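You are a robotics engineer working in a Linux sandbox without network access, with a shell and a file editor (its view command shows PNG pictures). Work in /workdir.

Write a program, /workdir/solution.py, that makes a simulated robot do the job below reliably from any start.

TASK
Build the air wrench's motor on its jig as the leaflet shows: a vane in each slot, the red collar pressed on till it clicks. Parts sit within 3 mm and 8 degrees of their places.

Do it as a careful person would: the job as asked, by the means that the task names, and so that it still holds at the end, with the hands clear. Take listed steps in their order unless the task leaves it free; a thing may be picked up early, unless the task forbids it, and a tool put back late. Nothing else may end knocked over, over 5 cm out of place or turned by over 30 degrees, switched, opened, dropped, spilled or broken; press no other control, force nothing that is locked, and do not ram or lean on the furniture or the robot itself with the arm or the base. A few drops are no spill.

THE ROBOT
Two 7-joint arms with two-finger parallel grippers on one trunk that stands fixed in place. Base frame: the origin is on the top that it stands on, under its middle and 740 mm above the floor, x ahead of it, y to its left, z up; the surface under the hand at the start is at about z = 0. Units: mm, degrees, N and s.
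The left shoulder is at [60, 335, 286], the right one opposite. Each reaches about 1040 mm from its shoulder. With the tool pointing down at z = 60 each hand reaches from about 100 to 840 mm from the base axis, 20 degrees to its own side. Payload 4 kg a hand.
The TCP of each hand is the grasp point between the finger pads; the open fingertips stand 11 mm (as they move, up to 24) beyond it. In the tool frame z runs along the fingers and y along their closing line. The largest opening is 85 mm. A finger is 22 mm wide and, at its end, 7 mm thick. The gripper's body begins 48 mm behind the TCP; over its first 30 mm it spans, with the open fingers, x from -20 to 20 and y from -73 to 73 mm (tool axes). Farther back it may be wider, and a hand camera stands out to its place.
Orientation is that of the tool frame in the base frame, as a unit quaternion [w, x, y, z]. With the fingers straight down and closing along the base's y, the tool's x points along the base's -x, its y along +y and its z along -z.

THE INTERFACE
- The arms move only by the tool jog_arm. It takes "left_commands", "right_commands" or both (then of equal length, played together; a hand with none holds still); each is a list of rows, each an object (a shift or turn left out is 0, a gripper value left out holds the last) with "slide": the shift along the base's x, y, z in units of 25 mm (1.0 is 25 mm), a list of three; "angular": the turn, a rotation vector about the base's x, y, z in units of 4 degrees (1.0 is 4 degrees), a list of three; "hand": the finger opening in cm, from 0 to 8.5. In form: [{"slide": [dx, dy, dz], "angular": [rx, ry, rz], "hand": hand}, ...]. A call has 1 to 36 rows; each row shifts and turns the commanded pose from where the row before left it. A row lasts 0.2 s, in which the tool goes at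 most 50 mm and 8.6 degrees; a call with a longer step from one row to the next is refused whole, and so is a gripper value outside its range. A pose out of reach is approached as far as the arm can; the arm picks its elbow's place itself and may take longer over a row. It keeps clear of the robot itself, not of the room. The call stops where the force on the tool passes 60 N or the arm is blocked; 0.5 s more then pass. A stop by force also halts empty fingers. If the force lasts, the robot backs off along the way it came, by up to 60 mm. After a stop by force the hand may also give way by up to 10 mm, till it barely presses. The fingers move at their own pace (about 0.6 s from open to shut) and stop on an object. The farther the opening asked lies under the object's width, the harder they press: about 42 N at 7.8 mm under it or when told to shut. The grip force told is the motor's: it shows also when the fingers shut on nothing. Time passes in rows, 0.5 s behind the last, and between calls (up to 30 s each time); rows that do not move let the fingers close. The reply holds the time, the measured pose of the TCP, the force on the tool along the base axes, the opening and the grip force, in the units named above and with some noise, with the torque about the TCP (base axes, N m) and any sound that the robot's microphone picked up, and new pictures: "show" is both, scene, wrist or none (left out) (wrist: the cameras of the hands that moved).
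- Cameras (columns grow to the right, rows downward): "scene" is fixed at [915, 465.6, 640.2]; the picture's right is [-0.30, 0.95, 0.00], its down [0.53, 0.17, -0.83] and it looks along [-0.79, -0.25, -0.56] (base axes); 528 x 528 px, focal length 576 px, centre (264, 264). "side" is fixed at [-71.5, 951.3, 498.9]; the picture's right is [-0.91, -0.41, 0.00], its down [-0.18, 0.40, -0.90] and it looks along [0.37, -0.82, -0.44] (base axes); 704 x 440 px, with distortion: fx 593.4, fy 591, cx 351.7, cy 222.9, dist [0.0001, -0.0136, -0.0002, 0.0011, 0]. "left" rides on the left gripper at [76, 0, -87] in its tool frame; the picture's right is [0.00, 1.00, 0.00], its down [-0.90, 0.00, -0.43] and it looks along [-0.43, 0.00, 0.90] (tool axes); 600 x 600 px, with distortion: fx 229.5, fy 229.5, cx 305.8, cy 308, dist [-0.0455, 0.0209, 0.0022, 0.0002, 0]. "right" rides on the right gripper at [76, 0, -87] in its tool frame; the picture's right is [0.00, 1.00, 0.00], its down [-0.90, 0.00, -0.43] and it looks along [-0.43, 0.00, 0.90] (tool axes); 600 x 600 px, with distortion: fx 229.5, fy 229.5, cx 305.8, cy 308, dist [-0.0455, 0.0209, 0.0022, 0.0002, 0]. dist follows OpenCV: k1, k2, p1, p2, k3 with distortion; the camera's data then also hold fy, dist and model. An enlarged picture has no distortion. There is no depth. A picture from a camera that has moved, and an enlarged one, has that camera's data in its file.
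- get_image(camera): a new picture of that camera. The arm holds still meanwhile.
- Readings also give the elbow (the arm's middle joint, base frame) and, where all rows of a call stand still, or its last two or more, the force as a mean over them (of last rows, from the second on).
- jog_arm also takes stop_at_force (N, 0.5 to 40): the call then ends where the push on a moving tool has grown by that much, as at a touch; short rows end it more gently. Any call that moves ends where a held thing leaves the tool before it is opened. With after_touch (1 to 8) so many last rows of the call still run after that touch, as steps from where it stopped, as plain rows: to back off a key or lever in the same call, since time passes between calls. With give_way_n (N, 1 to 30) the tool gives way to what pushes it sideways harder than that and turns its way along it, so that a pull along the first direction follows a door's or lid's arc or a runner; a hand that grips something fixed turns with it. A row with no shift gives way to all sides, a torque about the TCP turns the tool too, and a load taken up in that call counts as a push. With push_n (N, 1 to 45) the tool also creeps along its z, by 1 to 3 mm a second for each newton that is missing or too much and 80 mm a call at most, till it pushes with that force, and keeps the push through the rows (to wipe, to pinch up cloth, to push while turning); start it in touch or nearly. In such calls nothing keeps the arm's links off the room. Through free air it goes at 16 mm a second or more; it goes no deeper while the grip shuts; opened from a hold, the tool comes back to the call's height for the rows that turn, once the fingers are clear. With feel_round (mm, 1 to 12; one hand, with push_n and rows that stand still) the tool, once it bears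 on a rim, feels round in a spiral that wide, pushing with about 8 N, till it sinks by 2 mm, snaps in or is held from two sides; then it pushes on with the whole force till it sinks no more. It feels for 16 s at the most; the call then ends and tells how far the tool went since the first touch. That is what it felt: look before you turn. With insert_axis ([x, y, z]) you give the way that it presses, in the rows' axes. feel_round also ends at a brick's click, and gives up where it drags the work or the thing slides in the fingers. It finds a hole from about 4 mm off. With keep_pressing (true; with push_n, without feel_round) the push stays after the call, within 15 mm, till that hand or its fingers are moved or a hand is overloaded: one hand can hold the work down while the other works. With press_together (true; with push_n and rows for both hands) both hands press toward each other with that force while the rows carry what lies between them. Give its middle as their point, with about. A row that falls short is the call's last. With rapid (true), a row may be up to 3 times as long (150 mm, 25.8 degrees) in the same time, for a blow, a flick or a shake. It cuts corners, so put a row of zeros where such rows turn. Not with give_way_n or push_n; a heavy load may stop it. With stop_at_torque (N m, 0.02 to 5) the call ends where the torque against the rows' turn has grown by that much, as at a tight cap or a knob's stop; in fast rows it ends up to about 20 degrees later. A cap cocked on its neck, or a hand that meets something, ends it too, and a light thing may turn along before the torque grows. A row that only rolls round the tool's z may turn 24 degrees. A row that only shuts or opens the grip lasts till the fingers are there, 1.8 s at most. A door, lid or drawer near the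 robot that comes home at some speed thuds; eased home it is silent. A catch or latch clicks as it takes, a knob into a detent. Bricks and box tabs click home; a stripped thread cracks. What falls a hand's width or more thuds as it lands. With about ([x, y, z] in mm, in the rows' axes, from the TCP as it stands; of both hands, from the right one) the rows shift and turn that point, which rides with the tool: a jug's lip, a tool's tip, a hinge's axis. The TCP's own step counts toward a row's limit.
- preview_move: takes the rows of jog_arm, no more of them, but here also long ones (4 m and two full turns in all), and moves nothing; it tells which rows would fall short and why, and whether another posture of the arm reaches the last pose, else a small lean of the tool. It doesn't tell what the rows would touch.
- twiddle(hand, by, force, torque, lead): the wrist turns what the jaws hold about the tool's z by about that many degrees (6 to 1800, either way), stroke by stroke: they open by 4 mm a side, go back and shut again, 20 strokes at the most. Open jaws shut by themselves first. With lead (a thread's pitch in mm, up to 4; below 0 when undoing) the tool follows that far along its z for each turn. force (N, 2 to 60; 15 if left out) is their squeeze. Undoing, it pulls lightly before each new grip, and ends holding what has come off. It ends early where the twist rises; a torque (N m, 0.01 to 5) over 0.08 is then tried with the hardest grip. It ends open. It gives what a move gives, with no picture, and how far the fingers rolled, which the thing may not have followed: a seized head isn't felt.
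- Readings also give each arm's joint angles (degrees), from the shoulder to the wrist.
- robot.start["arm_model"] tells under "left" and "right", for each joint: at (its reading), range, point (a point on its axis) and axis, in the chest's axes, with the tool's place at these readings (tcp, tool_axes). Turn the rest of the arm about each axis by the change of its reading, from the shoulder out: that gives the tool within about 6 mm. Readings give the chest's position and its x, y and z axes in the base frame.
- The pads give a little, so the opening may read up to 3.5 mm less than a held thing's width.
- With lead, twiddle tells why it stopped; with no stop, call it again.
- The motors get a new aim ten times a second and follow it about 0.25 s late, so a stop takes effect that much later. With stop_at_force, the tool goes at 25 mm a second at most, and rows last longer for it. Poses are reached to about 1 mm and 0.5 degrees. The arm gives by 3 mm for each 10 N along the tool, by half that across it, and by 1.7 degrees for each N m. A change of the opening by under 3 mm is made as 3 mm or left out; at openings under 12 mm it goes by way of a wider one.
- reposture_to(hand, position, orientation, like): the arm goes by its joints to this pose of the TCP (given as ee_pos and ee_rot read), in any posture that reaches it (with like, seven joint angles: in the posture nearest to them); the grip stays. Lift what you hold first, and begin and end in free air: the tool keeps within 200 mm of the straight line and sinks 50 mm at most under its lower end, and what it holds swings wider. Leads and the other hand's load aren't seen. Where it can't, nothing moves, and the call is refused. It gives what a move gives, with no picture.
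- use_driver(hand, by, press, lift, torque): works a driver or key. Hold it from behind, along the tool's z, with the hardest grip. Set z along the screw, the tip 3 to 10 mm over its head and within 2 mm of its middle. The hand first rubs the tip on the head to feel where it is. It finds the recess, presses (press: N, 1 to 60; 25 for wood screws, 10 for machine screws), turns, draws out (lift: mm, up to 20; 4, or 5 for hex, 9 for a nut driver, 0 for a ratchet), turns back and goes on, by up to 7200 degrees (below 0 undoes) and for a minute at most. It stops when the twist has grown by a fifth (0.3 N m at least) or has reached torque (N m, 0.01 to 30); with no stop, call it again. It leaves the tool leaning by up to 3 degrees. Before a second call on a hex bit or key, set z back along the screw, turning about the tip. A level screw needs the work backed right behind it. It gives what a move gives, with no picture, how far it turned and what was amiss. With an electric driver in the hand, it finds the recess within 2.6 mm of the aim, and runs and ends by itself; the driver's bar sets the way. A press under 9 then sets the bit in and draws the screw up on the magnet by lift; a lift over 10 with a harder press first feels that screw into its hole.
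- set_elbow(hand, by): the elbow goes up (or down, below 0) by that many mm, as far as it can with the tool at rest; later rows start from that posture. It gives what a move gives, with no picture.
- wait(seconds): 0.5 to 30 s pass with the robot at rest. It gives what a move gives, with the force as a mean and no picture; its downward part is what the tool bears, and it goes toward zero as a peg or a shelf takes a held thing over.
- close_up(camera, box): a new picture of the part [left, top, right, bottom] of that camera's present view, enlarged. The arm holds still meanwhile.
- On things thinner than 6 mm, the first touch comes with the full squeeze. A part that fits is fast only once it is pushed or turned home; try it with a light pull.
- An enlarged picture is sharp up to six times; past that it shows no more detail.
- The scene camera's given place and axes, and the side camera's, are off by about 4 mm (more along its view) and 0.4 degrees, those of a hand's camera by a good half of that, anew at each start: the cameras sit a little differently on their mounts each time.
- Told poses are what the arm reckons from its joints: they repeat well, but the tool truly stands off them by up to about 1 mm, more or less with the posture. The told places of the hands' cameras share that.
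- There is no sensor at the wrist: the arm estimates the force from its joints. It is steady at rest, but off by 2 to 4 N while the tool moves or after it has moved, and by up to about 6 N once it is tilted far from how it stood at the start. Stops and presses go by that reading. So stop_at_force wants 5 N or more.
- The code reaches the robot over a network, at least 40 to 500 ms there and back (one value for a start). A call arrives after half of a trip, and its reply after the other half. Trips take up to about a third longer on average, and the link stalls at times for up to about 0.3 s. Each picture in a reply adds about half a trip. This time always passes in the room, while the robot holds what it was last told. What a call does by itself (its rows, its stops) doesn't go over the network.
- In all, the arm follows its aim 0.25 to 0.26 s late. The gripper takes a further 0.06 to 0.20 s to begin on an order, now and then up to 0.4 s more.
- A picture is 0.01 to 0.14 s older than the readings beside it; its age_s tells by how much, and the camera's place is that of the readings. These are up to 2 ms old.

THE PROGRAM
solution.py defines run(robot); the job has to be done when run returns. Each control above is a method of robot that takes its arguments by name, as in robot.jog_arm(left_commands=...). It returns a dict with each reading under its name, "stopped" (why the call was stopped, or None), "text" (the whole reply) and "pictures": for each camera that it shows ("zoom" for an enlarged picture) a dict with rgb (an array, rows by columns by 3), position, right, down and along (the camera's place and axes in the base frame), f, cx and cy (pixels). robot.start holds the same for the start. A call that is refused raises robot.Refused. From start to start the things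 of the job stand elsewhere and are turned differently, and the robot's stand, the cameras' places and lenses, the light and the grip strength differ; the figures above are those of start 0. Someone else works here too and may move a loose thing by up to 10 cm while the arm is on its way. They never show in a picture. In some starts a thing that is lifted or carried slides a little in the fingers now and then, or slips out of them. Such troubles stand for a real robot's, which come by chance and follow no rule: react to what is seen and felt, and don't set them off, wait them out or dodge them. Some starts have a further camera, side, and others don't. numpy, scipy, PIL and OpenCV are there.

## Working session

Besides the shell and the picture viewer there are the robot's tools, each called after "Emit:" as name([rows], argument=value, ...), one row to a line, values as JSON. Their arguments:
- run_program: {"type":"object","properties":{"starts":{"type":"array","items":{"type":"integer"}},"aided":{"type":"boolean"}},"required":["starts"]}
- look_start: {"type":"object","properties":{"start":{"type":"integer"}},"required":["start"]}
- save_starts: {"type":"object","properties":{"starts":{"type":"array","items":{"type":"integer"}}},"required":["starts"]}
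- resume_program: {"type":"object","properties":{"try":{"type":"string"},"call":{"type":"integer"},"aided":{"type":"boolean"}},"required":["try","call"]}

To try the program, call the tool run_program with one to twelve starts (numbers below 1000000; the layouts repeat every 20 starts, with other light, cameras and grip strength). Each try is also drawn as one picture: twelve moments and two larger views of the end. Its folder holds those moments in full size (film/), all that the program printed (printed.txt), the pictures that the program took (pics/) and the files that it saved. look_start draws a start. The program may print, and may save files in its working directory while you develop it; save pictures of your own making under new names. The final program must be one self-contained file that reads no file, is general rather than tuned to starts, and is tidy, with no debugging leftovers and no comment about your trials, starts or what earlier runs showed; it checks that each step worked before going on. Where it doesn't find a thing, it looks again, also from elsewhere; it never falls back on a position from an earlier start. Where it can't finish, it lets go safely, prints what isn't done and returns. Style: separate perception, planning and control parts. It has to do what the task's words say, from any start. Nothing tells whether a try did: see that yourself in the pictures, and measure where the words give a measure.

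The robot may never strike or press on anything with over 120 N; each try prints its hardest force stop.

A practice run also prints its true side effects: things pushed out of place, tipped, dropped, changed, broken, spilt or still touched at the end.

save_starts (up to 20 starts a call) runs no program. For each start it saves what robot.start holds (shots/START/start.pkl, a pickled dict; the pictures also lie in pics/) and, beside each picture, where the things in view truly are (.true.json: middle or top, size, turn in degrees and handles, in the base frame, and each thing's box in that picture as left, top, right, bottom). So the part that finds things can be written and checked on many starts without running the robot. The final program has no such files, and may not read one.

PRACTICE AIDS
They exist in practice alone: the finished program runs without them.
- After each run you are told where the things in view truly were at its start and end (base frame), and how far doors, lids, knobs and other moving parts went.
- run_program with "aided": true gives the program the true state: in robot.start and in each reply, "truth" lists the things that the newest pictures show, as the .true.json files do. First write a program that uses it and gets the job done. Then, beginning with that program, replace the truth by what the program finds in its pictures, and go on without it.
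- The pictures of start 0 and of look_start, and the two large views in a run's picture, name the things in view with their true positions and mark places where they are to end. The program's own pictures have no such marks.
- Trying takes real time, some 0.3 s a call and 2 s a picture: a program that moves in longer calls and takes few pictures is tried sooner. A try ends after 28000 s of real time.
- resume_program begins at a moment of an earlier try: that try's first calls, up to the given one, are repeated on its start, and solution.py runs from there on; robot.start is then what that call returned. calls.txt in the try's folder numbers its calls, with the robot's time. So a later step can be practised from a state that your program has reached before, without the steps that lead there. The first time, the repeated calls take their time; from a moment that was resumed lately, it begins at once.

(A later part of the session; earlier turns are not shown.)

```bash
cd /workdir && ls -la . src dev runs && cat build.py && cat src/10_head.py src/11_shapes.py
```

```text
.:
total 168
drwxr-xr-x  9 agent agent  4096 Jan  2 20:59 .
drwxr-xr-x 22 root  root   4096 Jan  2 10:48 ..
-rw-r--r--  1 agent agent   294 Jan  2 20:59 build.py
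drwxr-xr-x  2 agent agent  4096 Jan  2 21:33 dev
-rw-r--r--  1 agent agent  1355 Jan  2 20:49 explore.py
-rw-r--r--  1 agent agent   829 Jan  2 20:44 geo.py
-rw-r--r--  1 agent agent 56392 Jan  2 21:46 lib.py
drwxr-xr-x  2 agent agent  4096 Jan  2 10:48 pics
drwxr-xr-x 15 agent agent  4096 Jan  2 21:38 runs
-rw-r--r--  1 agent agent   519 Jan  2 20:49 sheet.py
drwxr-xr-x 22 agent agent  4096 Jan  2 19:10 shots
-rw-r--r--  1 agent agent 56392 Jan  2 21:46 solution.py
drwxr-xr-x  2 agent agent  4096 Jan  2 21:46 src
drwxr-xr-x  3 agent agent  4096 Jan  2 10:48 start0
drwxr-xr-x  2 agent agent  4096 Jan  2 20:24 v

dev:
total 32
drwxr-xr-x 2 agent agent 4096 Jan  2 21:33 .
drwxr-xr-x 9 agent agent 4096 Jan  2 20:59 ..
-rw-r--r-- 1 agent agent 6079 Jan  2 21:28 first.py
-rwxr-xr-x 1 agent agent  196 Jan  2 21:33 show.sh
-rw-r--r-- 1 agent agent 2145 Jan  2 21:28 spy.py
-rw-r--r-- 1 agent agent 2323 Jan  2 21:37 tools.py
-rw-r--r-- 1 agent agent  996 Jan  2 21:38 x.py

runs:
total 60
drwxr-xr-x 15 agent agent 4096 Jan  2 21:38 .
drwxr-xr-x  9 agent agent 4096 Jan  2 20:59 ..
drwxr-xr-x  4 agent agent 4096 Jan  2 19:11 002_start16
drwxr-xr-x  4 agent agent 4096 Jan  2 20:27 003_start0
drwxr-xr-x  4 agent agent 4096 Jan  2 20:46 004_start0
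drwxr-xr-x  4 agent agent 4096 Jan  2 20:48 005_start13
drwxr-xr-x  4 agent agent 4096 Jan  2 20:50 006_start13
drwxr-xr-x  4 agent agent 4096 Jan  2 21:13 007_start3
drwxr-xr-x  4 agent agent 4096 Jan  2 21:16 008_start3
drwxr-xr-x  4 agent agent 4096 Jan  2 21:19 009_start3
drwxr-xr-x  3 agent agent 4096 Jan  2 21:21 010_start3
drwxr-xr-x  4 agent agent 4096 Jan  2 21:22 011_start3
drwxr-xr-x  4 agent agent 4096 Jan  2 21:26 012_start3
drwxr-xr-x  4 agent agent 4096 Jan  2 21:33 013_start3
drwxr-xr-x  4 agent agent 4096 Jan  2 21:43 014_start3

src:
total 76
drwxr-xr-x 2 agent agent  4096 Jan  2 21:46 .
drwxr-xr-x 9 agent agent  4096 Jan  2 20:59 ..
-rw-r--r-- 1 agent agent  4090 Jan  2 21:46 10_head.py
-rw-r--r-- 1 agent agent  3795 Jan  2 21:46 11_shapes.py
-rw-r--r-- 1 agent agent  4958 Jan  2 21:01 20_view.py
-rw-r--r-- 1 agent agent  6403 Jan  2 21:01 21_patterns.py
-rw-r--r-- 1 agent agent 13368 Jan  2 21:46 22_edges.py
-rw-r--r-- 1 agent agent  2764 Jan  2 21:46 30_room.py
-rw-r--r-- 1 agent agent 10773 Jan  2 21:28 31_plans.py
-rw-r--r-- 1 agent agent 10241 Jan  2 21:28 40_arm.py
import glob,sys
text=''.join(open(f).read() for f in sorted(glob.glob('/workdir/src/*.py')))
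open('/workdir/lib.py','w').write(text)
for extra in sys.argv[1:]: text+='\n\n'+open(f'/workdir/dev/{extra}.py').read()
compile(text,'solution.py','exec'); open('/workdir/solution.py','w').write(text)
"""Builds the air wrench's motor on its jig, in the order of the leaflet.

The file has four parts: geometry (what the things are like), perception (where they
are), planning (how to take and carry them) and control (the moves and the job itself).
Units are mm, degrees and N. A pose is a 4 x 4 matrix.
"""
from dataclasses import dataclass, field
from functools import cached_property, lru_cache

import cv2
import numpy as np
from scipy.optimize import least_squares
from scipy.spatial.transform import Rotation


# ======================================================================================
# Geometry
# ======================================================================================

def shift(x=0.0, y=0.0, z=0.0):
    pose = np.eye(4)
    pose[:3, 3] = x, y, z
    return pose


def screw(motion):
    """The pose for a shift and a rotation vector, six numbers in all."""
    pose = shift(*motion[:3])
    pose[:3, :3] = cv2.Rodrigues(np.radians(np.asarray(motion[3:], float)))[0]
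    return pose


def turn(x=0.0, y=0.0, z=0.0):
    return screw([0, 0, 0, x, y, z])


def upright(position, yaw=0.0):
    return shift(*position) @ turn(z=yaw)


def inverse(pose):
    result = np.eye(4)
    result[:3, :3] = pose[:3, :3].T
    result[:3, 3] = -pose[:3, :3].T @ pose[:3, 3]
    return result


def moved(pose, points):
    return np.asarray(points, float) @ pose[:3, :3].T + pose[:3, 3]


def origin(pose):
    return pose[:3, 3].copy()


def rotation_vector(pose):
    return Rotation.from_matrix(pose[:3, :3]).as_rotvec(degrees=True)


def bearing_of(vector):
    return np.degrees(np.arctan2(vector[1], vector[0]))


def heading(pose):
    """The turn about the vertical, told by the pose's y axis."""
    return bearing_of(pose[:3, 1]) - 90.0


def tilt_of(pose):
    return np.degrees(np.arccos(np.clip(pose[2, 2], -1, 1)))


def direction(angle):
    return np.array([np.cos(np.radians(angle)), np.sin(np.radians(angle)), 0.0])


def wrapped(angle, period=360.0):
    return (angle + period / 2) % period - period / 2


def length(vector):
    return float(np.linalg.norm(vector))


def apart(first, second):
    """The distance between two poses' origins."""
    return length(first[:3, 3] - second[:3, 3])


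def angle_between(first, second):
    return length(rotation_vector(first @ inverse(second)))


# A part's origin is the middle of its underside, z is its axis and x points to its dowel
# hole, along a slot (rotor) or along its width (vane). The jig's origin is on the bench.
JIG_FLOOR = 30.0
JIG_RIM = 33.6
PIN_OFFSET = 23.0       # from the motor's axis to the dowel
BORE_OFFSET = -3.5      # from the motor's axis to that of the cylinder's bore
ROTOR_SHOULDER = 55.7   # the top of the slotted body, above the rotor's lower end
ROTOR_STUB = 12.0
VANE_RADIUS = 11.6      # from the motor's axis to a vane's middle
SLOT_ANGLES = (30, -30, 90, -90, 150, -150)
POCKET_FLOOR = 8.0      # where the vanes stand in their rack and the dowel in its stand
RACK_TOP = 20.0
RACK_POCKETS = (-75, -45, -15, 15, 45, 75)
STAND_TOP = 22.0
STAND_POCKET = -35.0


@dataclass(frozen=True)
class Kind:
    name: str
    height: float
    width: float     # between the fingers
    tips: float      # height of the fingertips on the part when it is held
    seat: float      # height of its underside in the built motor
    period: float    # the turn about its axis after which it looks the same; 0 if round
    bulk: tuple      # cylinders that contain it: radius, bottom, top
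    chamfer: float = 0.5


DOWEL = Kind("dowel", 92, 5, 72, 14.0, 0, ((2.5, 0, 92),), 1.0)
BRONZE = Kind("bronze end plate", 15, 58, 5.2, 30.0, 360, ((29, 0, 12), (16, 12, 15)))
ROTOR = Kind("rotor", 80, 12, 61, 33.0, 60, ((6, 0, 80), (16.5, ROTOR_STUB, ROTOR_SHOULDER)))
CYLINDER = Kind("cylinder", 47, 58, 25, 42.0, 360, ((29, 0, 47),))
VANE = Kind("vane", 43, 3, 34, 45.0, 180, ((5, 0, 43),))
ALLOY = Kind("alloy end plate", 12, 58, 2.8, 89.0, 360, ((29, 0, 12),))
BEARING = Kind("bearing", 8, 28, 2.8, 93.0, 0, ((14, 0, 8),))
COLLAR = Kind("collar", 9, 22, 2.8, 101.0, 0, ((11, 0, 9),))


class Shape:
    """Boxes and cylinders, with points on their edges, for telling how near two things come."""

    def __init__(self, frames, halves, rounds, outlines):
        self.frames, self.halves, self.rounds, self.outlines = frames, halves, rounds, outlines
        self.points = np.vstack(outlines)

    def __add__(self, other):
        return Shape(np.vstack([self.frames, other.frames]), np.vstack([self.halves, other.halves]),
                     np.hstack([self.rounds, other.rounds]), self.outlines + other.outlines)

    def at(self, pose):
        return Shape(pose @ self.frames, self.halves, self.rounds, [moved(pose, each) for each in self.outlines])

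    def distances(self, points):
        """From each point to the shape; below 0 inside it."""
        local = abs((points[None] - self.frames[:, None, :3, 3]) @ self.frames[:, :3, :3])
        local[self.rounds, :, :2] = np.linalg.norm(local[self.rounds, :, :2], axis=-1, keepdims=True) * [1, 0]
        excess = local - self.halves[:, None]
        return (np.linalg.norm(np.maximum(excess, 0), axis=-1) + np.minimum(excess.max(axis=-1), 0)).min(axis=0)

    @cached_property
    def ball(self):
        middle = self.points.mean(axis=0)
        return middle, np.linalg.norm(self.points - middle, axis=1).max()

    def gaps(self, things, far=20.0):
        """The distance to each of the things, told exactly up to far."""
        gaps = self.distances(np.array([thing.ball[0] for thing in things])) - [thing.ball[1] for thing in things]
        for k in np.flatnonzero(gaps < far):
            gaps[k] = min(self.distances(things[k].points).min(), things[k].distances(self.points).min())
        return np.minimum(gaps, far)


def box(x, y, z):
    """A box, given by its extent along each axis."""
    spans = np.sort(np.array([x, y, z], float), axis=1)
    edges = []
    for axis in range(3):
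        ticks = list(spans)
        ticks[axis] = np.linspace(*spans[axis], int(np.clip(np.ptp(spans[axis]) / 15, 2, 12)))
        edges.append(np.stack(np.meshgrid(*ticks), axis=-1).reshape(-1, 3))
    return Shape(shift(*spans.mean(axis=1))[None], np.ptp(spans, axis=1)[None] / 2, np.array([False]),
                 [np.unique(np.vstack(edges), axis=0)])


def post(radius, bottom, top):
    rims = [radius * direction(angle) + [0, 0, z] for angle in range(0, 360, 15 if radius > 8 else 45)
            for z in (bottom, (bottom + top) / 2, top)]
    return Shape(shift(z=(bottom + top) / 2)[None], np.array([[radius, radius, (top - bottom) / 2]]),
                 np.array([True]), [np.array(rims)])


def joined(shapes):
    return sum(shapes[1:], shapes[0])


FINGER_HALF_WIDTH = 11.0
WRIST_BEHIND = 309.5


def tip_reach(opening):
    """How far the fingertips stand beyond the TCP: they swing on links of fixed length."""
    return np.sqrt(57.15 ** 2 - (opening / 2 - 4.9) ** 2) - 32.5


@lru_cache(maxsize=None)
def hand_shape(opening):
    """The gripper with its camera and the wrist, in the tool frame."""
    inner, tip, pad = opening / 2, tip_reach(opening), (-FINGER_HALF_WIDTH, FINGER_HALF_WIDTH)
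    finger = (box(pad, (inner, inner + 7), (tip - 5, tip)) + box(pad, (inner, inner + 13), (tip - 35, tip - 5))
              + box((-16, 16), (inner, inner + 31), (-48, tip - 35)))
    return (finger + finger.at(turn(z=180)) + box((-20, 20), (-73, 73), (-78, -48))
            + box((54, 98), (-23, 23), (-112, -65)) + box((-61, 60), (-25, 25), (-122, -84))
            + post(46, -WRIST_BEHIND - 45, -78))


@lru_cache(maxsize=None)
def part_shape(kind, padding=0.0):
    if kind is VANE:
        return box((-5 - padding, 5 + padding), (-1.5 - padding, 1.5 + padding), (0, kind.height + padding))
    return joined([post(radius + padding, bottom, top + padding) for radius, bottom, top in kind.bulk])
```

```bash
cd /workdir && cat src/20_view.py src/21_patterns.py
```

```text
# ======================================================================================
# Perception: pictures
# ======================================================================================

class View:
    """One picture, with its camera's pose and lens."""

    def __init__(self, picture, correction, mat=None):
        self.rgb = np.asarray(picture["rgb"])
        self.open = np.ones(self.rgb.shape[:2], np.float32)    # 0 where the hand hides the room
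        left, _, right = np.linalg.svd(np.column_stack([picture[k] for k in ("right", "down", "along")]))
        self.told = shift(*picture["position"])
        self.told[:3, :3] = left @ right
        self.pose = self.told @ correction
        self.focal = np.array([picture["f"], picture.get("fy", picture["f"])])
        self.centre = np.array([picture["cx"], picture["cy"]])
        self.lens = picture.get("dist")
        self.mat = self._mat_colour() if mat is None else mat

    def _mat_colour(self):
        """The colour of the bench's teal mat, against which all others are judged."""
        pixels = self.rgb[::3, ::3].reshape(-1, 3).astype(float)
        teal = (pixels[:, 1] > 1.15 * pixels[:, 0]) & (pixels[:, 1] > 60) & (pixels[:, 2] < 1.25 * pixels[:, 1])
        if teal.sum() < 50:
            return np.array([125.0, 175.0, 175.0])
        pixels = pixels[teal]
        return np.median(pixels[pixels[:, 1] >= np.percentile(pixels[:, 1], 30)], axis=0)

    def project(self, points, pose=None):
        pose = self.pose if pose is None else pose
        local = (np.asarray(points, float) - pose[:3, 3]) @ pose[:3, :3]
        flat = local[..., :2] / np.maximum(local[..., 2:], 1e-3)
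        if self.lens is not None:
            k1, k2, p1, p2, k3 = self.lens
            x, y = np.clip(flat[..., 0], -3, 3), np.clip(flat[..., 1], -3, 3)
            r2 = x * x + y * y
            scale = 1 + r2 * (k1 + r2 * (k2 + r2 * k3))
            flat = np.stack([x * scale + 2 * p1 * x * y + p2 * (r2 + 2 * x * x),
                             y * scale + 2 * p2 * x * y + p1 * (r2 + 2 * y * y)], axis=-1)
        return flat * self.focal + self.centre

    def shows(self, pixels, margin=2):
        rows, columns = self.rgb.shape[:2]
        return np.all((pixels > margin) & (pixels < [columns - margin, rows - margin]), axis=-1)

    def hide(self, solids):
        """Marks as hidden what lies behind these convex solids, each given by points."""
        for points in solids:
            points = points[(points - origin(self.pose)) @ self.pose[:3, 2] > 10]
            if len(points) > 2:
                corners = np.clip(self.project(points), -3000, 3000).astype(np.int32)
                cv2.fillConvexPoly(self.open, cv2.convexHull(corners), 0.0)

    def pixels_per_mm(self, point):
        return self.focal[0] / max(1.0, (np.asarray(point) - origin(self.pose)) @ self.pose[:3, 2])

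    @staticmethod
    def sample(image, pixels):
        """The image's values at pixel positions of any shape."""
        flat = np.clip(pixels.reshape(-1, 2) - 0.5, -9, 9000).astype(np.float32)
        padded = np.resize(flat, (len(flat) // 512 + 1, 512, 2))
        values = cv2.remap(image, padded, None, cv2.INTER_LINEAR, borderMode=cv2.BORDER_REPLICATE)
        return values.reshape(-1, *image.shape[2:])[:len(flat)].reshape(*pixels.shape[:-1], *image.shape[2:])

    @cached_property
    def tones(self):
        """The picture for finding edges: smoothed, with its dark range stretched."""
        return cv2.GaussianBlur(np.sqrt(self.rgb / self.mat).astype(np.float32), (0, 0), 0.8)

    @cached_property
    def colours(self):
        """For each named colour, how much each pixel looks like it (0 to 1)."""
        ratio = np.log(cv2.GaussianBlur(self.rgb.astype(np.float32), (0, 0), 0.6) / self.mat + 0.03)
        light = ratio[..., 1]
        red, blue = ratio[..., 0] - light, ratio[..., 2] - light

        def ramp(value, zero, one):
            return np.clip((value - zero) / (one - zero), 0, 1).astype(np.float32)

        grey = ramp(red, 0.09, 0.17) * ramp(red, 0.55, 0.42) * ramp(abs(blue - 0.03), 0.2, 0.12)
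        return {
            "mat": ramp(abs(red), 0.15, 0.08) * ramp(abs(blue), 0.09, 0.04) * ramp(light, -1.0, -0.6),
            "grey": grey,
            "bright": grey * ramp(light, -0.15, 0.1),
            "slate": grey * ramp(light, -0.05, -0.2) * ramp(blue, 0.01, 0.04),
            "dark": ramp(light, -0.3, -0.5) * ramp(red, 0.55, 0.42) * np.maximum(grey, ramp(light, -0.7, -1.0)),
            "paper": ramp(red, 0.12, 0.2) * ramp(red, 0.55, 0.45) * ramp(blue, 0.0, -0.025) * ramp(blue, -0.25, -0.15)
                     * ramp(light, -0.6, -0.3),
            "orange": ramp(red, 0.3, 0.5) * ramp(blue, -0.15, -0.35),
            "yellow": ramp(red, 0.25, 0.35) * ramp(red, 0.75, 0.6) * ramp(blue, -0.2, -0.5),
            "red": ramp(red, 0.55, 0.85) * ramp(blue, -0.28, -0.14),
            "blue": ramp(blue, 0.13, 0.3),
        }


# ======================================================================================
# Perception: rough places, from colours
# ======================================================================================

@dataclass
class Patch:
    """Level spots of a thing that show one colour ("-name": any other), and how much that counts."""
    colour: str
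    z: float
    spots: np.ndarray
    weight: float = 1.0


def band(inner, outer, x=0.0, y=0.0):
    angles = np.radians(np.arange(0, 360, 5))
    rings = [np.stack([x + r * np.cos(angles), y + r * np.sin(angles)], axis=1) for r in np.linspace(inner, outer, 4)]
    return np.vstack(rings)


def block(half_x, half_y, x=0.0, y=0.0):
    xs, ys = (np.linspace(-half, half, int(np.clip(half, 3, 40))) for half in (half_x, half_y))
    return np.array([(x + i, y + j) for i in xs for j in ys])


def border(half_x, half_y, half_width=2.0):
    sides = np.vstack([block(half_width, half_y, x=half_x), block(half_x, half_width, y=half_y)])
    return np.vstack([sides, -sides])


def corners(x, y, radius):
    return np.vstack([band(0, radius, i * x, j * y) for i in (-1, 1) for j in (-1, 1)])


LEAFLET_WIDTH, LEAFLET_HEIGHT, LEAFLET_DEPTH = 420.0, 265.0, 193.0

# The leaflet's origin is the middle of its foot, and it leans back along its x.
PATTERNS = {
    "jig": [Patch("slate", JIG_FLOOR, band(3, 33)), Patch("grey", 10, block(36, 46)),
            Patch("mat", 0, border(48, 58), 0.7)],
    "rack": [Patch("-mat", 8, block(18, 100), 2), Patch("dark", 8, border(16, 98)), Patch("mat", 0, border(29, 112)),
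             Patch("orange", 45, np.vstack([block(1, 3, y=y) for y in RACK_POCKETS]), 0.4)],
    "stand": [Patch("dark", 8, block(21, 56), 2), Patch("mat", 0, block(2, 55, x=33)), Patch("mat", 0, block(2, 55, x=-33)),
              Patch("mat", 0, block(22, 2, y=68), 0.5), Patch("mat", 0, block(22, 2, y=-68), 0.5),
              Patch("-orange", 40, block(15, 60), 4)],
    "leaflet": [Patch("paper", 8, block(3, 205, x=6)), Patch("mat", 0, block(3, 205, x=-7)),
                Patch("mat", 0, np.vstack([block(6, 12, x=4, y=y) for y in (-228, 228)]), 0.5)],
    DOWEL: [Patch("grey", 92, band(0, 1.2)), Patch("-bright", 92, band(1.9, 2.4), 0.5), Patch("-bright", 92, band(3, 5))],
    BRONZE: [Patch("orange", 13, band(10, 26)), Patch("-orange", 13, band(35, 40), 0.5), Patch("mat", 0, band(33, 38), 0.3)],
    ROTOR: [Patch("grey", ROTOR_SHOULDER, band(8, 15)), Patch("bright", ROTOR_SHOULDER, band(8, 15), 0.3),
            Patch("grey", 80, band(0, 3.5), 0.5), Patch("-grey", ROTOR_SHOULDER, band(20, 26), 1.5),
            Patch("mat", 0, band(22, 28), 0.3)],
    CYLINDER: [Patch("dark", 47, band(24, 27), 2), Patch("-dark", 47, band(32, 37)), Patch("-grey", 0, band(0, 14), 0.5),
               Patch("mat", 0, band(33, 38), 0.5)],
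    VANE: [Patch("orange", 43, block(4.2, 0.9)), Patch("-orange", 43, border(6.2, 2.7, 0.4), 0.7)],
    ALLOY: [Patch("bright", 12, band(18, 26)), Patch("grey", 12, band(18, 26)), Patch("-bright", 12, band(33, 38), 2),
            Patch("mat", 0, band(33, 38), 0.5)],
    BEARING: [Patch("blue", 8, band(8.7, 10.7), 0.5), Patch("-blue", 8, band(0, 4), 0.5), Patch("mat", 0, band(18, 23), 0.7)],
    COLLAR: [Patch("red", 9, band(7.5, 10)), Patch("-red", 9, band(17, 22)), Patch("mat", 0, band(16, 21), 0.7)],
}


class Map:
    """Pictures redrawn as a plan of part of the bench, in which patterns are looked for."""

    def __init__(self, views, middle, half, cell=2.0, unseen=0.0):
        self.views, self.cell, self.unseen = views, cell, unseen
        ticks = [middle[k] + np.arange(-half[k], half[k] + cell / 2, cell) for k in (0, 1)]
        self.grid = np.stack(np.meshgrid(*ticks), axis=-1)
        self._levels, self._layers = {}, {}

    def _level(self, z):
        """For each view: where it shows the cells at this height, and how well."""
        if z not in self._levels:
            points = np.dstack([self.grid, np.full(self.grid.shape[:2], z)])
            self._levels[z] = []
            for view in self.views:
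                pixels = view.project(points)
                rays = points - origin(view.pose)
                steepness = -rays[..., 2] / np.linalg.norm(rays, axis=-1)
                visible = view.shows(pixels) & (rays @ view.pose[:3, 2] > 0) & (steepness > 0.45)
                self._levels[z].append((pixels, visible * View.sample(view.open, pixels) * steepness ** 4))
        return self._levels[z]

    def layer(self, colour, z):
        if (colour, z) not in self._layers:
            total, weight = 1e-3 * self.unseen, 1e-3
            for view, (pixels, quality) in zip(self.views, self._level(z)):
                value = View.sample(view.colours[colour.lstrip("-")], pixels)
                total = total + quality * (1 - value if colour[0] == "-" else value)
                weight = weight + quality
            self._layers[colour, z] = (total / weight).astype(np.float32)
        return self._layers[colour, z]

    def _mean(self, patch, yaw, base):
        cos, sin, _ = direction(yaw)
        cells = np.round(patch.spots @ [[cos, sin], [-sin, cos]] / self.cell).astype(int)
        reach = abs(cells).max()
        kernel = np.zeros((2 * reach + 1, 2 * reach + 1), np.float32)
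        np.add.at(kernel, (cells[:, 1] + reach, cells[:, 0] + reach), 1.0 / len(cells))
        return cv2.filter2D(self.layer(patch.colour, base + patch.z), -1, kernel, borderType=cv2.BORDER_CONSTANT)

    def find(self, pattern, yaws=(0,), base=0.0, allowed=None, count=1, spacing=25.0):
        """The best places for a pattern that stands at height base, as (score, pose), best first."""
        best, best_yaw = np.zeros(self.grid.shape[:2]), np.zeros(self.grid.shape[:2])
        for yaw in yaws:
            score = np.prod([np.clip(self._mean(patch, yaw, base), 0, 1) ** patch.weight for patch in pattern], axis=0)
            best_yaw[score > best] = yaw
            best = np.maximum(best, score)
        if allowed is not None:
            best = best * allowed(self.grid)
        best = cv2.GaussianBlur(best, (0, 0), 0.8)
        places = []
        for _ in range(count):
            at = np.unravel_index(best.argmax(), best.shape)
            places.append((float(best[at]), upright([*self.grid[at], base], best_yaw[at])))
            best = best * (np.linalg.norm(self.grid - self.grid[at], axis=-1) > spacing)
        return places
```

```bash
cd /workdir && cat src/22_edges.py
```

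```text
# ======================================================================================
# Perception: exact poses, from edges in enlarged pictures
# ======================================================================================

class Outline:
    """Points on the edges of a thing, with the edges' directions, in the thing's frame."""

    def __init__(self, points, tangents):
        self.points, self.tangents = np.asarray(points, float), np.asarray(tangents, float)

    def __add__(self, other):
        return Outline(np.vstack([self.points, other.points]), np.vstack([self.tangents, other.tangents]))

    def at(self, pose):
        return Outline(moved(pose, self.points), self.tangents @ pose[:3, :3].T)

    def around(self, angles):
        return joined([self.at(turn(z=angle)) for angle in angles])

    def seen(self, view, pose, screens):
        """The part of the outline that none of the shapes hides from the camera."""
        points = moved(pose, self.points)
        rays = origin(view.pose) - points
        rays /= np.linalg.norm(rays, axis=1, keepdims=True)
        probes = points[:, None] + np.r_[1:12:1.5, 12:100:3][:, None] * rays[:, None]
        hidden = (joined(screens).distances(probes.reshape(-1, 3)) < -0.3).reshape(len(points), -1).any(axis=1)
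        return self if hidden.mean() > 0.8 else Outline(self.points[~hidden], self.tangents[~hidden])

    def in_picture(self, view, pose):
        """Pixel positions and unit normals."""
        pixels = view.project(moved(pose, self.points))
        along = view.project(moved(pose, self.points + 0.05 * self.tangents)) - pixels
        along /= np.linalg.norm(along, axis=1, keepdims=True) + 1e-12
        return pixels, np.stack([along[:, 1], -along[:, 0]], axis=1)

    def scale(self, view, pose):
        return view.pixels_per_mm(moved(pose, self.points.mean(axis=0)))


def circle(radius, z, x=0.0, y=0.0, count=60, span=(0, 360)):
    angles = np.radians(span[0] + (np.arange(count) + 0.5) * (span[1] - span[0]) / count)
    cos, sin, zero = np.cos(angles), np.sin(angles), np.zeros(count)
    return Outline(np.stack([x + radius * cos, y + radius * sin, zero + z], axis=1), np.stack([-sin, cos, zero], axis=1))


def line(start, end, count=8):
    start, end = np.array(start, float), np.array(end, float)
    steps = (np.arange(count)[:, None] + 0.5) / count
    return Outline(start + steps * (end - start), np.tile((end - start) / length(end - start), (count, 1)))


def rectangle(half_x, half_y, z, inset=0.5, counts=(10, 4)):
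    return (line((inset - half_x, -half_y, z), (half_x - inset, -half_y, z), counts[0])
            + line((half_x, inset - half_y, z), (half_x, half_y - inset, z), counts[1])).around((0, 180))


def bolts(x, y, z, radius):
    return (circle(radius, z, x, y, 12) + circle(radius, z, -x, y, 12)).around((0, 180))


def rotor_sectors():
    return (line((8, 2.2, ROTOR_SHOULDER), (15, 2.2, ROTOR_SHOULDER), 7)
            + line((8, -2.2, ROTOR_SHOULDER), (15, -2.2, ROTOR_SHOULDER), 7)).around(range(0, 360, 60))


# For each thing: the edges that tell where it is, and those that tell how it is turned.
RINGS = {
    "jig": circle(30.8, JIG_RIM) + circle(35.9, JIG_RIM),
    "rack": rectangle(21.5, 99.5, 5, 3, (8, 24)) + rectangle(12, 89.5, RACK_TOP, 4, (4, 16)) + bolts(16.5, 95, 7.5, 2.5),
    "stand": rectangle(27.5, 61.5, 5, 3, (10, 20)) + rectangle(18, 50, STAND_TOP, 5, (6, 14)) + bolts(22.5, 57, 7.5, 2.7),
    DOWEL: circle(1.55, 92, count=24),
    BRONZE: circle(28.45, 12, count=90) + circle(6.7, 15, count=30),
    ROTOR: circle(4.8, 80, count=30) + circle(15.95, ROTOR_SHOULDER, count=8, span=(11, 49)).around(range(0, 360, 60)),
    CYLINDER: circle(28.8, 47, count=90),
    VANE: rectangle(5, 1.5, 43),
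    ALLOY: circle(28.7, 12, count=90) + circle(14.8, 12, count=40),
    BEARING: circle(11.1, 8) + circle(8.1, 8) + circle(13.2, 8),
    COLLAR: circle(10.9, 8.5) + circle(7.0, 9),
}
KEYS = {
    "jig": circle(3.1, JIG_FLOOR, PIN_OFFSET, count=20) + circle(4.75, JIG_FLOOR, PIN_OFFSET, count=24) + bolts(35, 45, 13.1, 4),
    "stand": circle(7, STAND_TOP, y=30, count=24),
    BRONZE: circle(3.3, 12, PIN_OFFSET, count=24) + circle(19.8, 15, -3.7, count=30),
    ROTOR: rotor_sectors(),
    CYLINDER: circle(3.0, 47, PIN_OFFSET, count=24) + circle(21.0, 47, -3.2, count=30),
    ALLOY: circle(3.3, 12, PIN_OFFSET, count=24),
}


def outline_of(thing):
    return RINGS[thing] + KEYS[thing] if thing in KEYS else RINGS[thing]


def silhouette(view, kind, pose):
    """The lower edges and the flanks of a part, as this camera sees them."""
    eye = moved(inverse(pose), origin(view.pose))
    if kind is VANE:
        x = 5 * np.sign(eye[0])
        return line((x, -1.2, 0), (x, 1.2, 0), 8) + joined([line((x, y, 1), (x, y, 42), 12) for y in (-1.5, 1.5)])
    radius, bottom, top = max(kind.bulk)
    facing, half = bearing_of(eye), np.degrees(np.arccos(min(1.0, radius / length(eye[:2]))))
    edges = circle(radius, bottom + kind.chamfer, count=30, span=(facing - 0.9 * half, facing + 0.9 * half))
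    for side in (facing - half, facing + half) if top - bottom > 20 else ():
        edges += line(radius * direction(side) + [0, 0, bottom + 2], radius * direction(side) + [0, 0, top - 2], 12)
    return edges


def edge_offsets(view, pixels, normals, window):
    """How far along each normal the clearest edge lies (pixels), and how clear it is (0 to 1)."""
    steps = np.arange(-np.ceil(window) - 1, np.ceil(window) + 1.1, 0.5)
    sideways = np.stack([-normals[:, 1], normals[:, 0]], axis=1)
    spots = pixels[:, None] + steps[:, None] * normals[:, None]
    profile = sum(View.sample(view.tones, spots + k * sideways[:, None]) for k in (-2, -1, 0, 1, 2)) / 5
    slope = np.linalg.norm(np.gradient(profile, 0.5, axis=1), axis=-1)
    peaks = (slope[:, 1:-1] >= slope[:, :-2]) & (slope[:, 1:-1] > slope[:, 2:])
    best = 1 + np.argmax(peaks * slope[:, 1:-1] * np.exp(-0.7 * (steps[1:-1] / window) ** 2), axis=1)
    rows = np.arange(len(best))
    before, peak, after = slope[rows, best - 1], slope[rows, best], slope[rows, best + 1]
    offsets = steps[best] + np.clip(0.25 * (before - after) / (before - 2 * peak + after - 1e-9), -0.5, 0.5)
    return offsets, np.clip((peak - 0.006) / 0.02, 0, 1) * view.shows(pixels) * peaks.any(axis=1)


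def edge_field(view, sigma):
    """At each pixel, how much edge there is nearby and which way it runs, as three products."""
    gx, gy = (cv2.Sobel(view.tones, cv2.CV_32F, *order) / 8 for order in ((1, 0), (0, 1)))
    strength = np.sqrt((gx * gx + gy * gy).sum(-1))
    gain = (np.clip((strength - 0.005) / 0.04, 0, 1) / (strength + 1e-6) ** 2)[..., None]
    products = gain * np.stack([(gx * gx).sum(-1), 2 * (gx * gy).sum(-1), (gy * gy).sum(-1)], axis=-1)
    return cv2.GaussianBlur(products.astype(np.float32), (0, 0), sigma) * max(1.0, sigma / 1.5)


def search_edges(view, outline, pose, reach, turns=(0,), step=0.5):
    """The pose within reach of the given one, in its own plane, where the outline fits best."""
    xs, ys = (np.arange(-each, each + 1e-6, step) if each else np.zeros(1) for each in np.broadcast_to(reach, 2))
    shifts = np.array([(x, y, 0) for x in xs for y in ys]) @ pose[:3, :3].T
    edges = edge_field(view, max(1.0, 0.6 * step * outline.scale(view, pose)))
    best_score, best = -1.0, pose
    for angle in turns:
        turned = pose @ turn(z=angle)
        nx, ny = outline.in_picture(view, turned)[1].T
        pixels = view.project(moved(turned, outline.points)[None] + shifts[:, None])
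        crosswise = np.stack([2 * nx * nx - 1, 2 * nx * ny, 2 * ny * ny - 1], axis=1)
        scores = (np.clip((View.sample(edges, pixels) * crosswise).sum(-1), 0, 1) * view.shows(pixels)).mean(axis=1)
        if scores.max() > best_score:
            best_score, best = scores.max(), shift(*shifts[scores.argmax()]) @ turned
    return best


FLAT = (5, 5, 0, 0, 0, 10)    # how freely a fit may shift (mm) and turn (degrees) a thing
ROUND = (5, 5, 0, 0, 0, 0)


def fit_edges(view, outline, pose, freedom=FLAT, windows=(1.0, 0.6, 0.4, 0.4)):
    """Fits the outline to the picture. Gives the pose and the share of the outline that is on edges."""
    freedom = np.array(freedom, float)
    free, scale, motion = freedom > 0, outline.scale(view, pose), np.zeros(6)

    def posed(values):
        motion[free] = values
        return pose @ screw(motion)

    values = np.zeros(free.sum())
    for window in windows:
        pixels, normals = outline.in_picture(view, posed(values))
        offsets, weights = edge_offsets(view, pixels, normals, max(2.0, window * scale))
        edges = pixels + offsets[:, None] * normals

        def errors(trial):
            misses = ((view.project(moved(posed(trial), outline.points)) - edges) * normals).sum(1) / scale
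            return np.concatenate([weights * misses / 0.12, trial / freedom[free]])

        values = least_squares(errors, values, loss="soft_l1", max_nfev=12).x
    return posed(values), support(view, outline, posed(values))


def support(view, outline, pose, tolerance=0.35):
    """The share of the outline that lies on edges of the picture."""
    scale = outline.scale(view, pose)
    offsets, weights = edge_offsets(view, *outline.in_picture(view, pose), max(2.0, tolerance * scale))
    return float(np.mean(np.minimum(1, 2 * weights) * (abs(offsets) < max(1.0, tolerance * scale))))


def measure(view, thing, guess, reach, turns, screens=()):
    """Finds the exact pose of a level thing near the guess. Gives the pose and how well it fits (0 to 1).

    The thing may be turned by any of the turns; screens are shapes that may hide some of it.
    """
    def seen(outline, pose):
        own = [part_shape(thing).at(pose)] if thing is ROTOR else []
        return outline.seen(view, pose, [*screens, *own]) if screens or own else outline

    rings, step = seen(RINGS[thing], guess), 0.25 if thing is VANE else max(0.5, reach / 14)
    if thing in ("rack", "stand", VANE):
        pose = search_edges(view, rings, guess, reach, [each for each in turns if abs(each) < 90], step)
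        pose, _ = fit_edges(view, rings, pose, FLAT, (max(step, 0.6), 0.6, 0.4))
    else:
        pose, _ = fit_edges(view, rings, search_edges(view, rings, guess, reach, (0,), step), ROUND)
    if thing not in KEYS:
        return pose, support(view, rings, pose)
    pose = search_edges(view, KEYS[thing], pose, 0, turns)
    rings, key = seen(RINGS[thing], pose), seen(KEYS[thing], pose)
    pose, _ = fit_edges(view, rings + key, pose)
    return pose, min(support(view, rings, pose), support(view, key, pose))


SMALL_TURNS = np.arange(-6, 7, 1.5)


def any_turns(kind):
    return SMALL_TURNS if kind is VANE else np.arange(0, kind.period or 1, 1.5)


def measure_held(view, kind, tool, held, opening):
    """A part's pose in the tool frame, which may have slid from held, and how well it fits.

    Between the flat pads a part can only shift along them and swing about the closing line.
    """
    pads = tool @ shift(z=tip_reach(opening) - 10) @ turn(x=90)
    screens = [hand_shape(round(opening)).at(tool)]
    best = None
    for reach, turns in ((0, (0,)), ((4, 10), np.arange(-15, 16, 1.5))):
        pose = tool @ held
        for finely in (False, True):
            outline = (outline_of(kind) + silhouette(view, kind, pose)).seen(view, pose, screens + [part_shape(kind).at(pose)])
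            outline, frame = outline.at(inverse(pads) @ pose), pads
            if not finely and reach:
                frame = search_edges(view, outline, pads, reach, turns, 0.7)
            frame, _ = fit_edges(view, outline, frame, (1, 3, 0.5, 0.3, 3 if kind in KEYS else 0.01, 4))
            pose, fit = frame @ inverse(pads) @ pose, support(view, outline, frame, 0.25)
        if best is None or fit > best[1] + 0.04:
            best = inverse(tool) @ pose, fit
    return best


def calibrate(views, jigs):
    """The correction to a hand camera's told pose, and the jig's pose, from several views of the jig.

    jigs holds the jig's pose as each view on its own shows it.
    """
    outline = outline_of("jig")
    poses = [fit_edges(view, outline, jig, (5, 5, 3, 0.4, 0.4, 5))[0] for view, jig in zip(views, jigs)]
    edges = []
    for view, pose in zip(views, poses):
        pixels, normals = outline.in_picture(view, pose)
        offsets, weights = edge_offsets(view, pixels, normals, 2.5)
        edges.append((pixels + offsets[:, None] * normals, normals, weights))
    start = upright([*np.mean([origin(jig) for jig in jigs], axis=0)[:2], 0], heading(jigs[0]))

    def unpack(values):
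        return screw(values[:6]), start @ screw([values[6], values[7], 0, 0, 0, values[8]])

    def errors(values):
        correction, jig = unpack(values)
        points, strays = moved(jig, outline.points), values[9:].reshape(-1, 6)
        terms = [values[:3] / 3.0, values[3:6] / 0.3, (strays / [0.3, 0.3, 0.3, 0.04, 0.04, 0.04]).ravel()]
        for view, (pixels, normals, weights), stray in zip(views, edges, strays):
            misses = ((view.project(points, view.told @ correction @ screw(stray)) - pixels) * normals).sum(1)
            terms.append(np.sign(misses) * np.sqrt(2 * np.hypot(1, weights * misses / 0.7) - 2) * 0.5)
        return np.concatenate(terms)

    return unpack(least_squares(errors, np.zeros(9 + 6 * len(views)), max_nfev=25).x)
```

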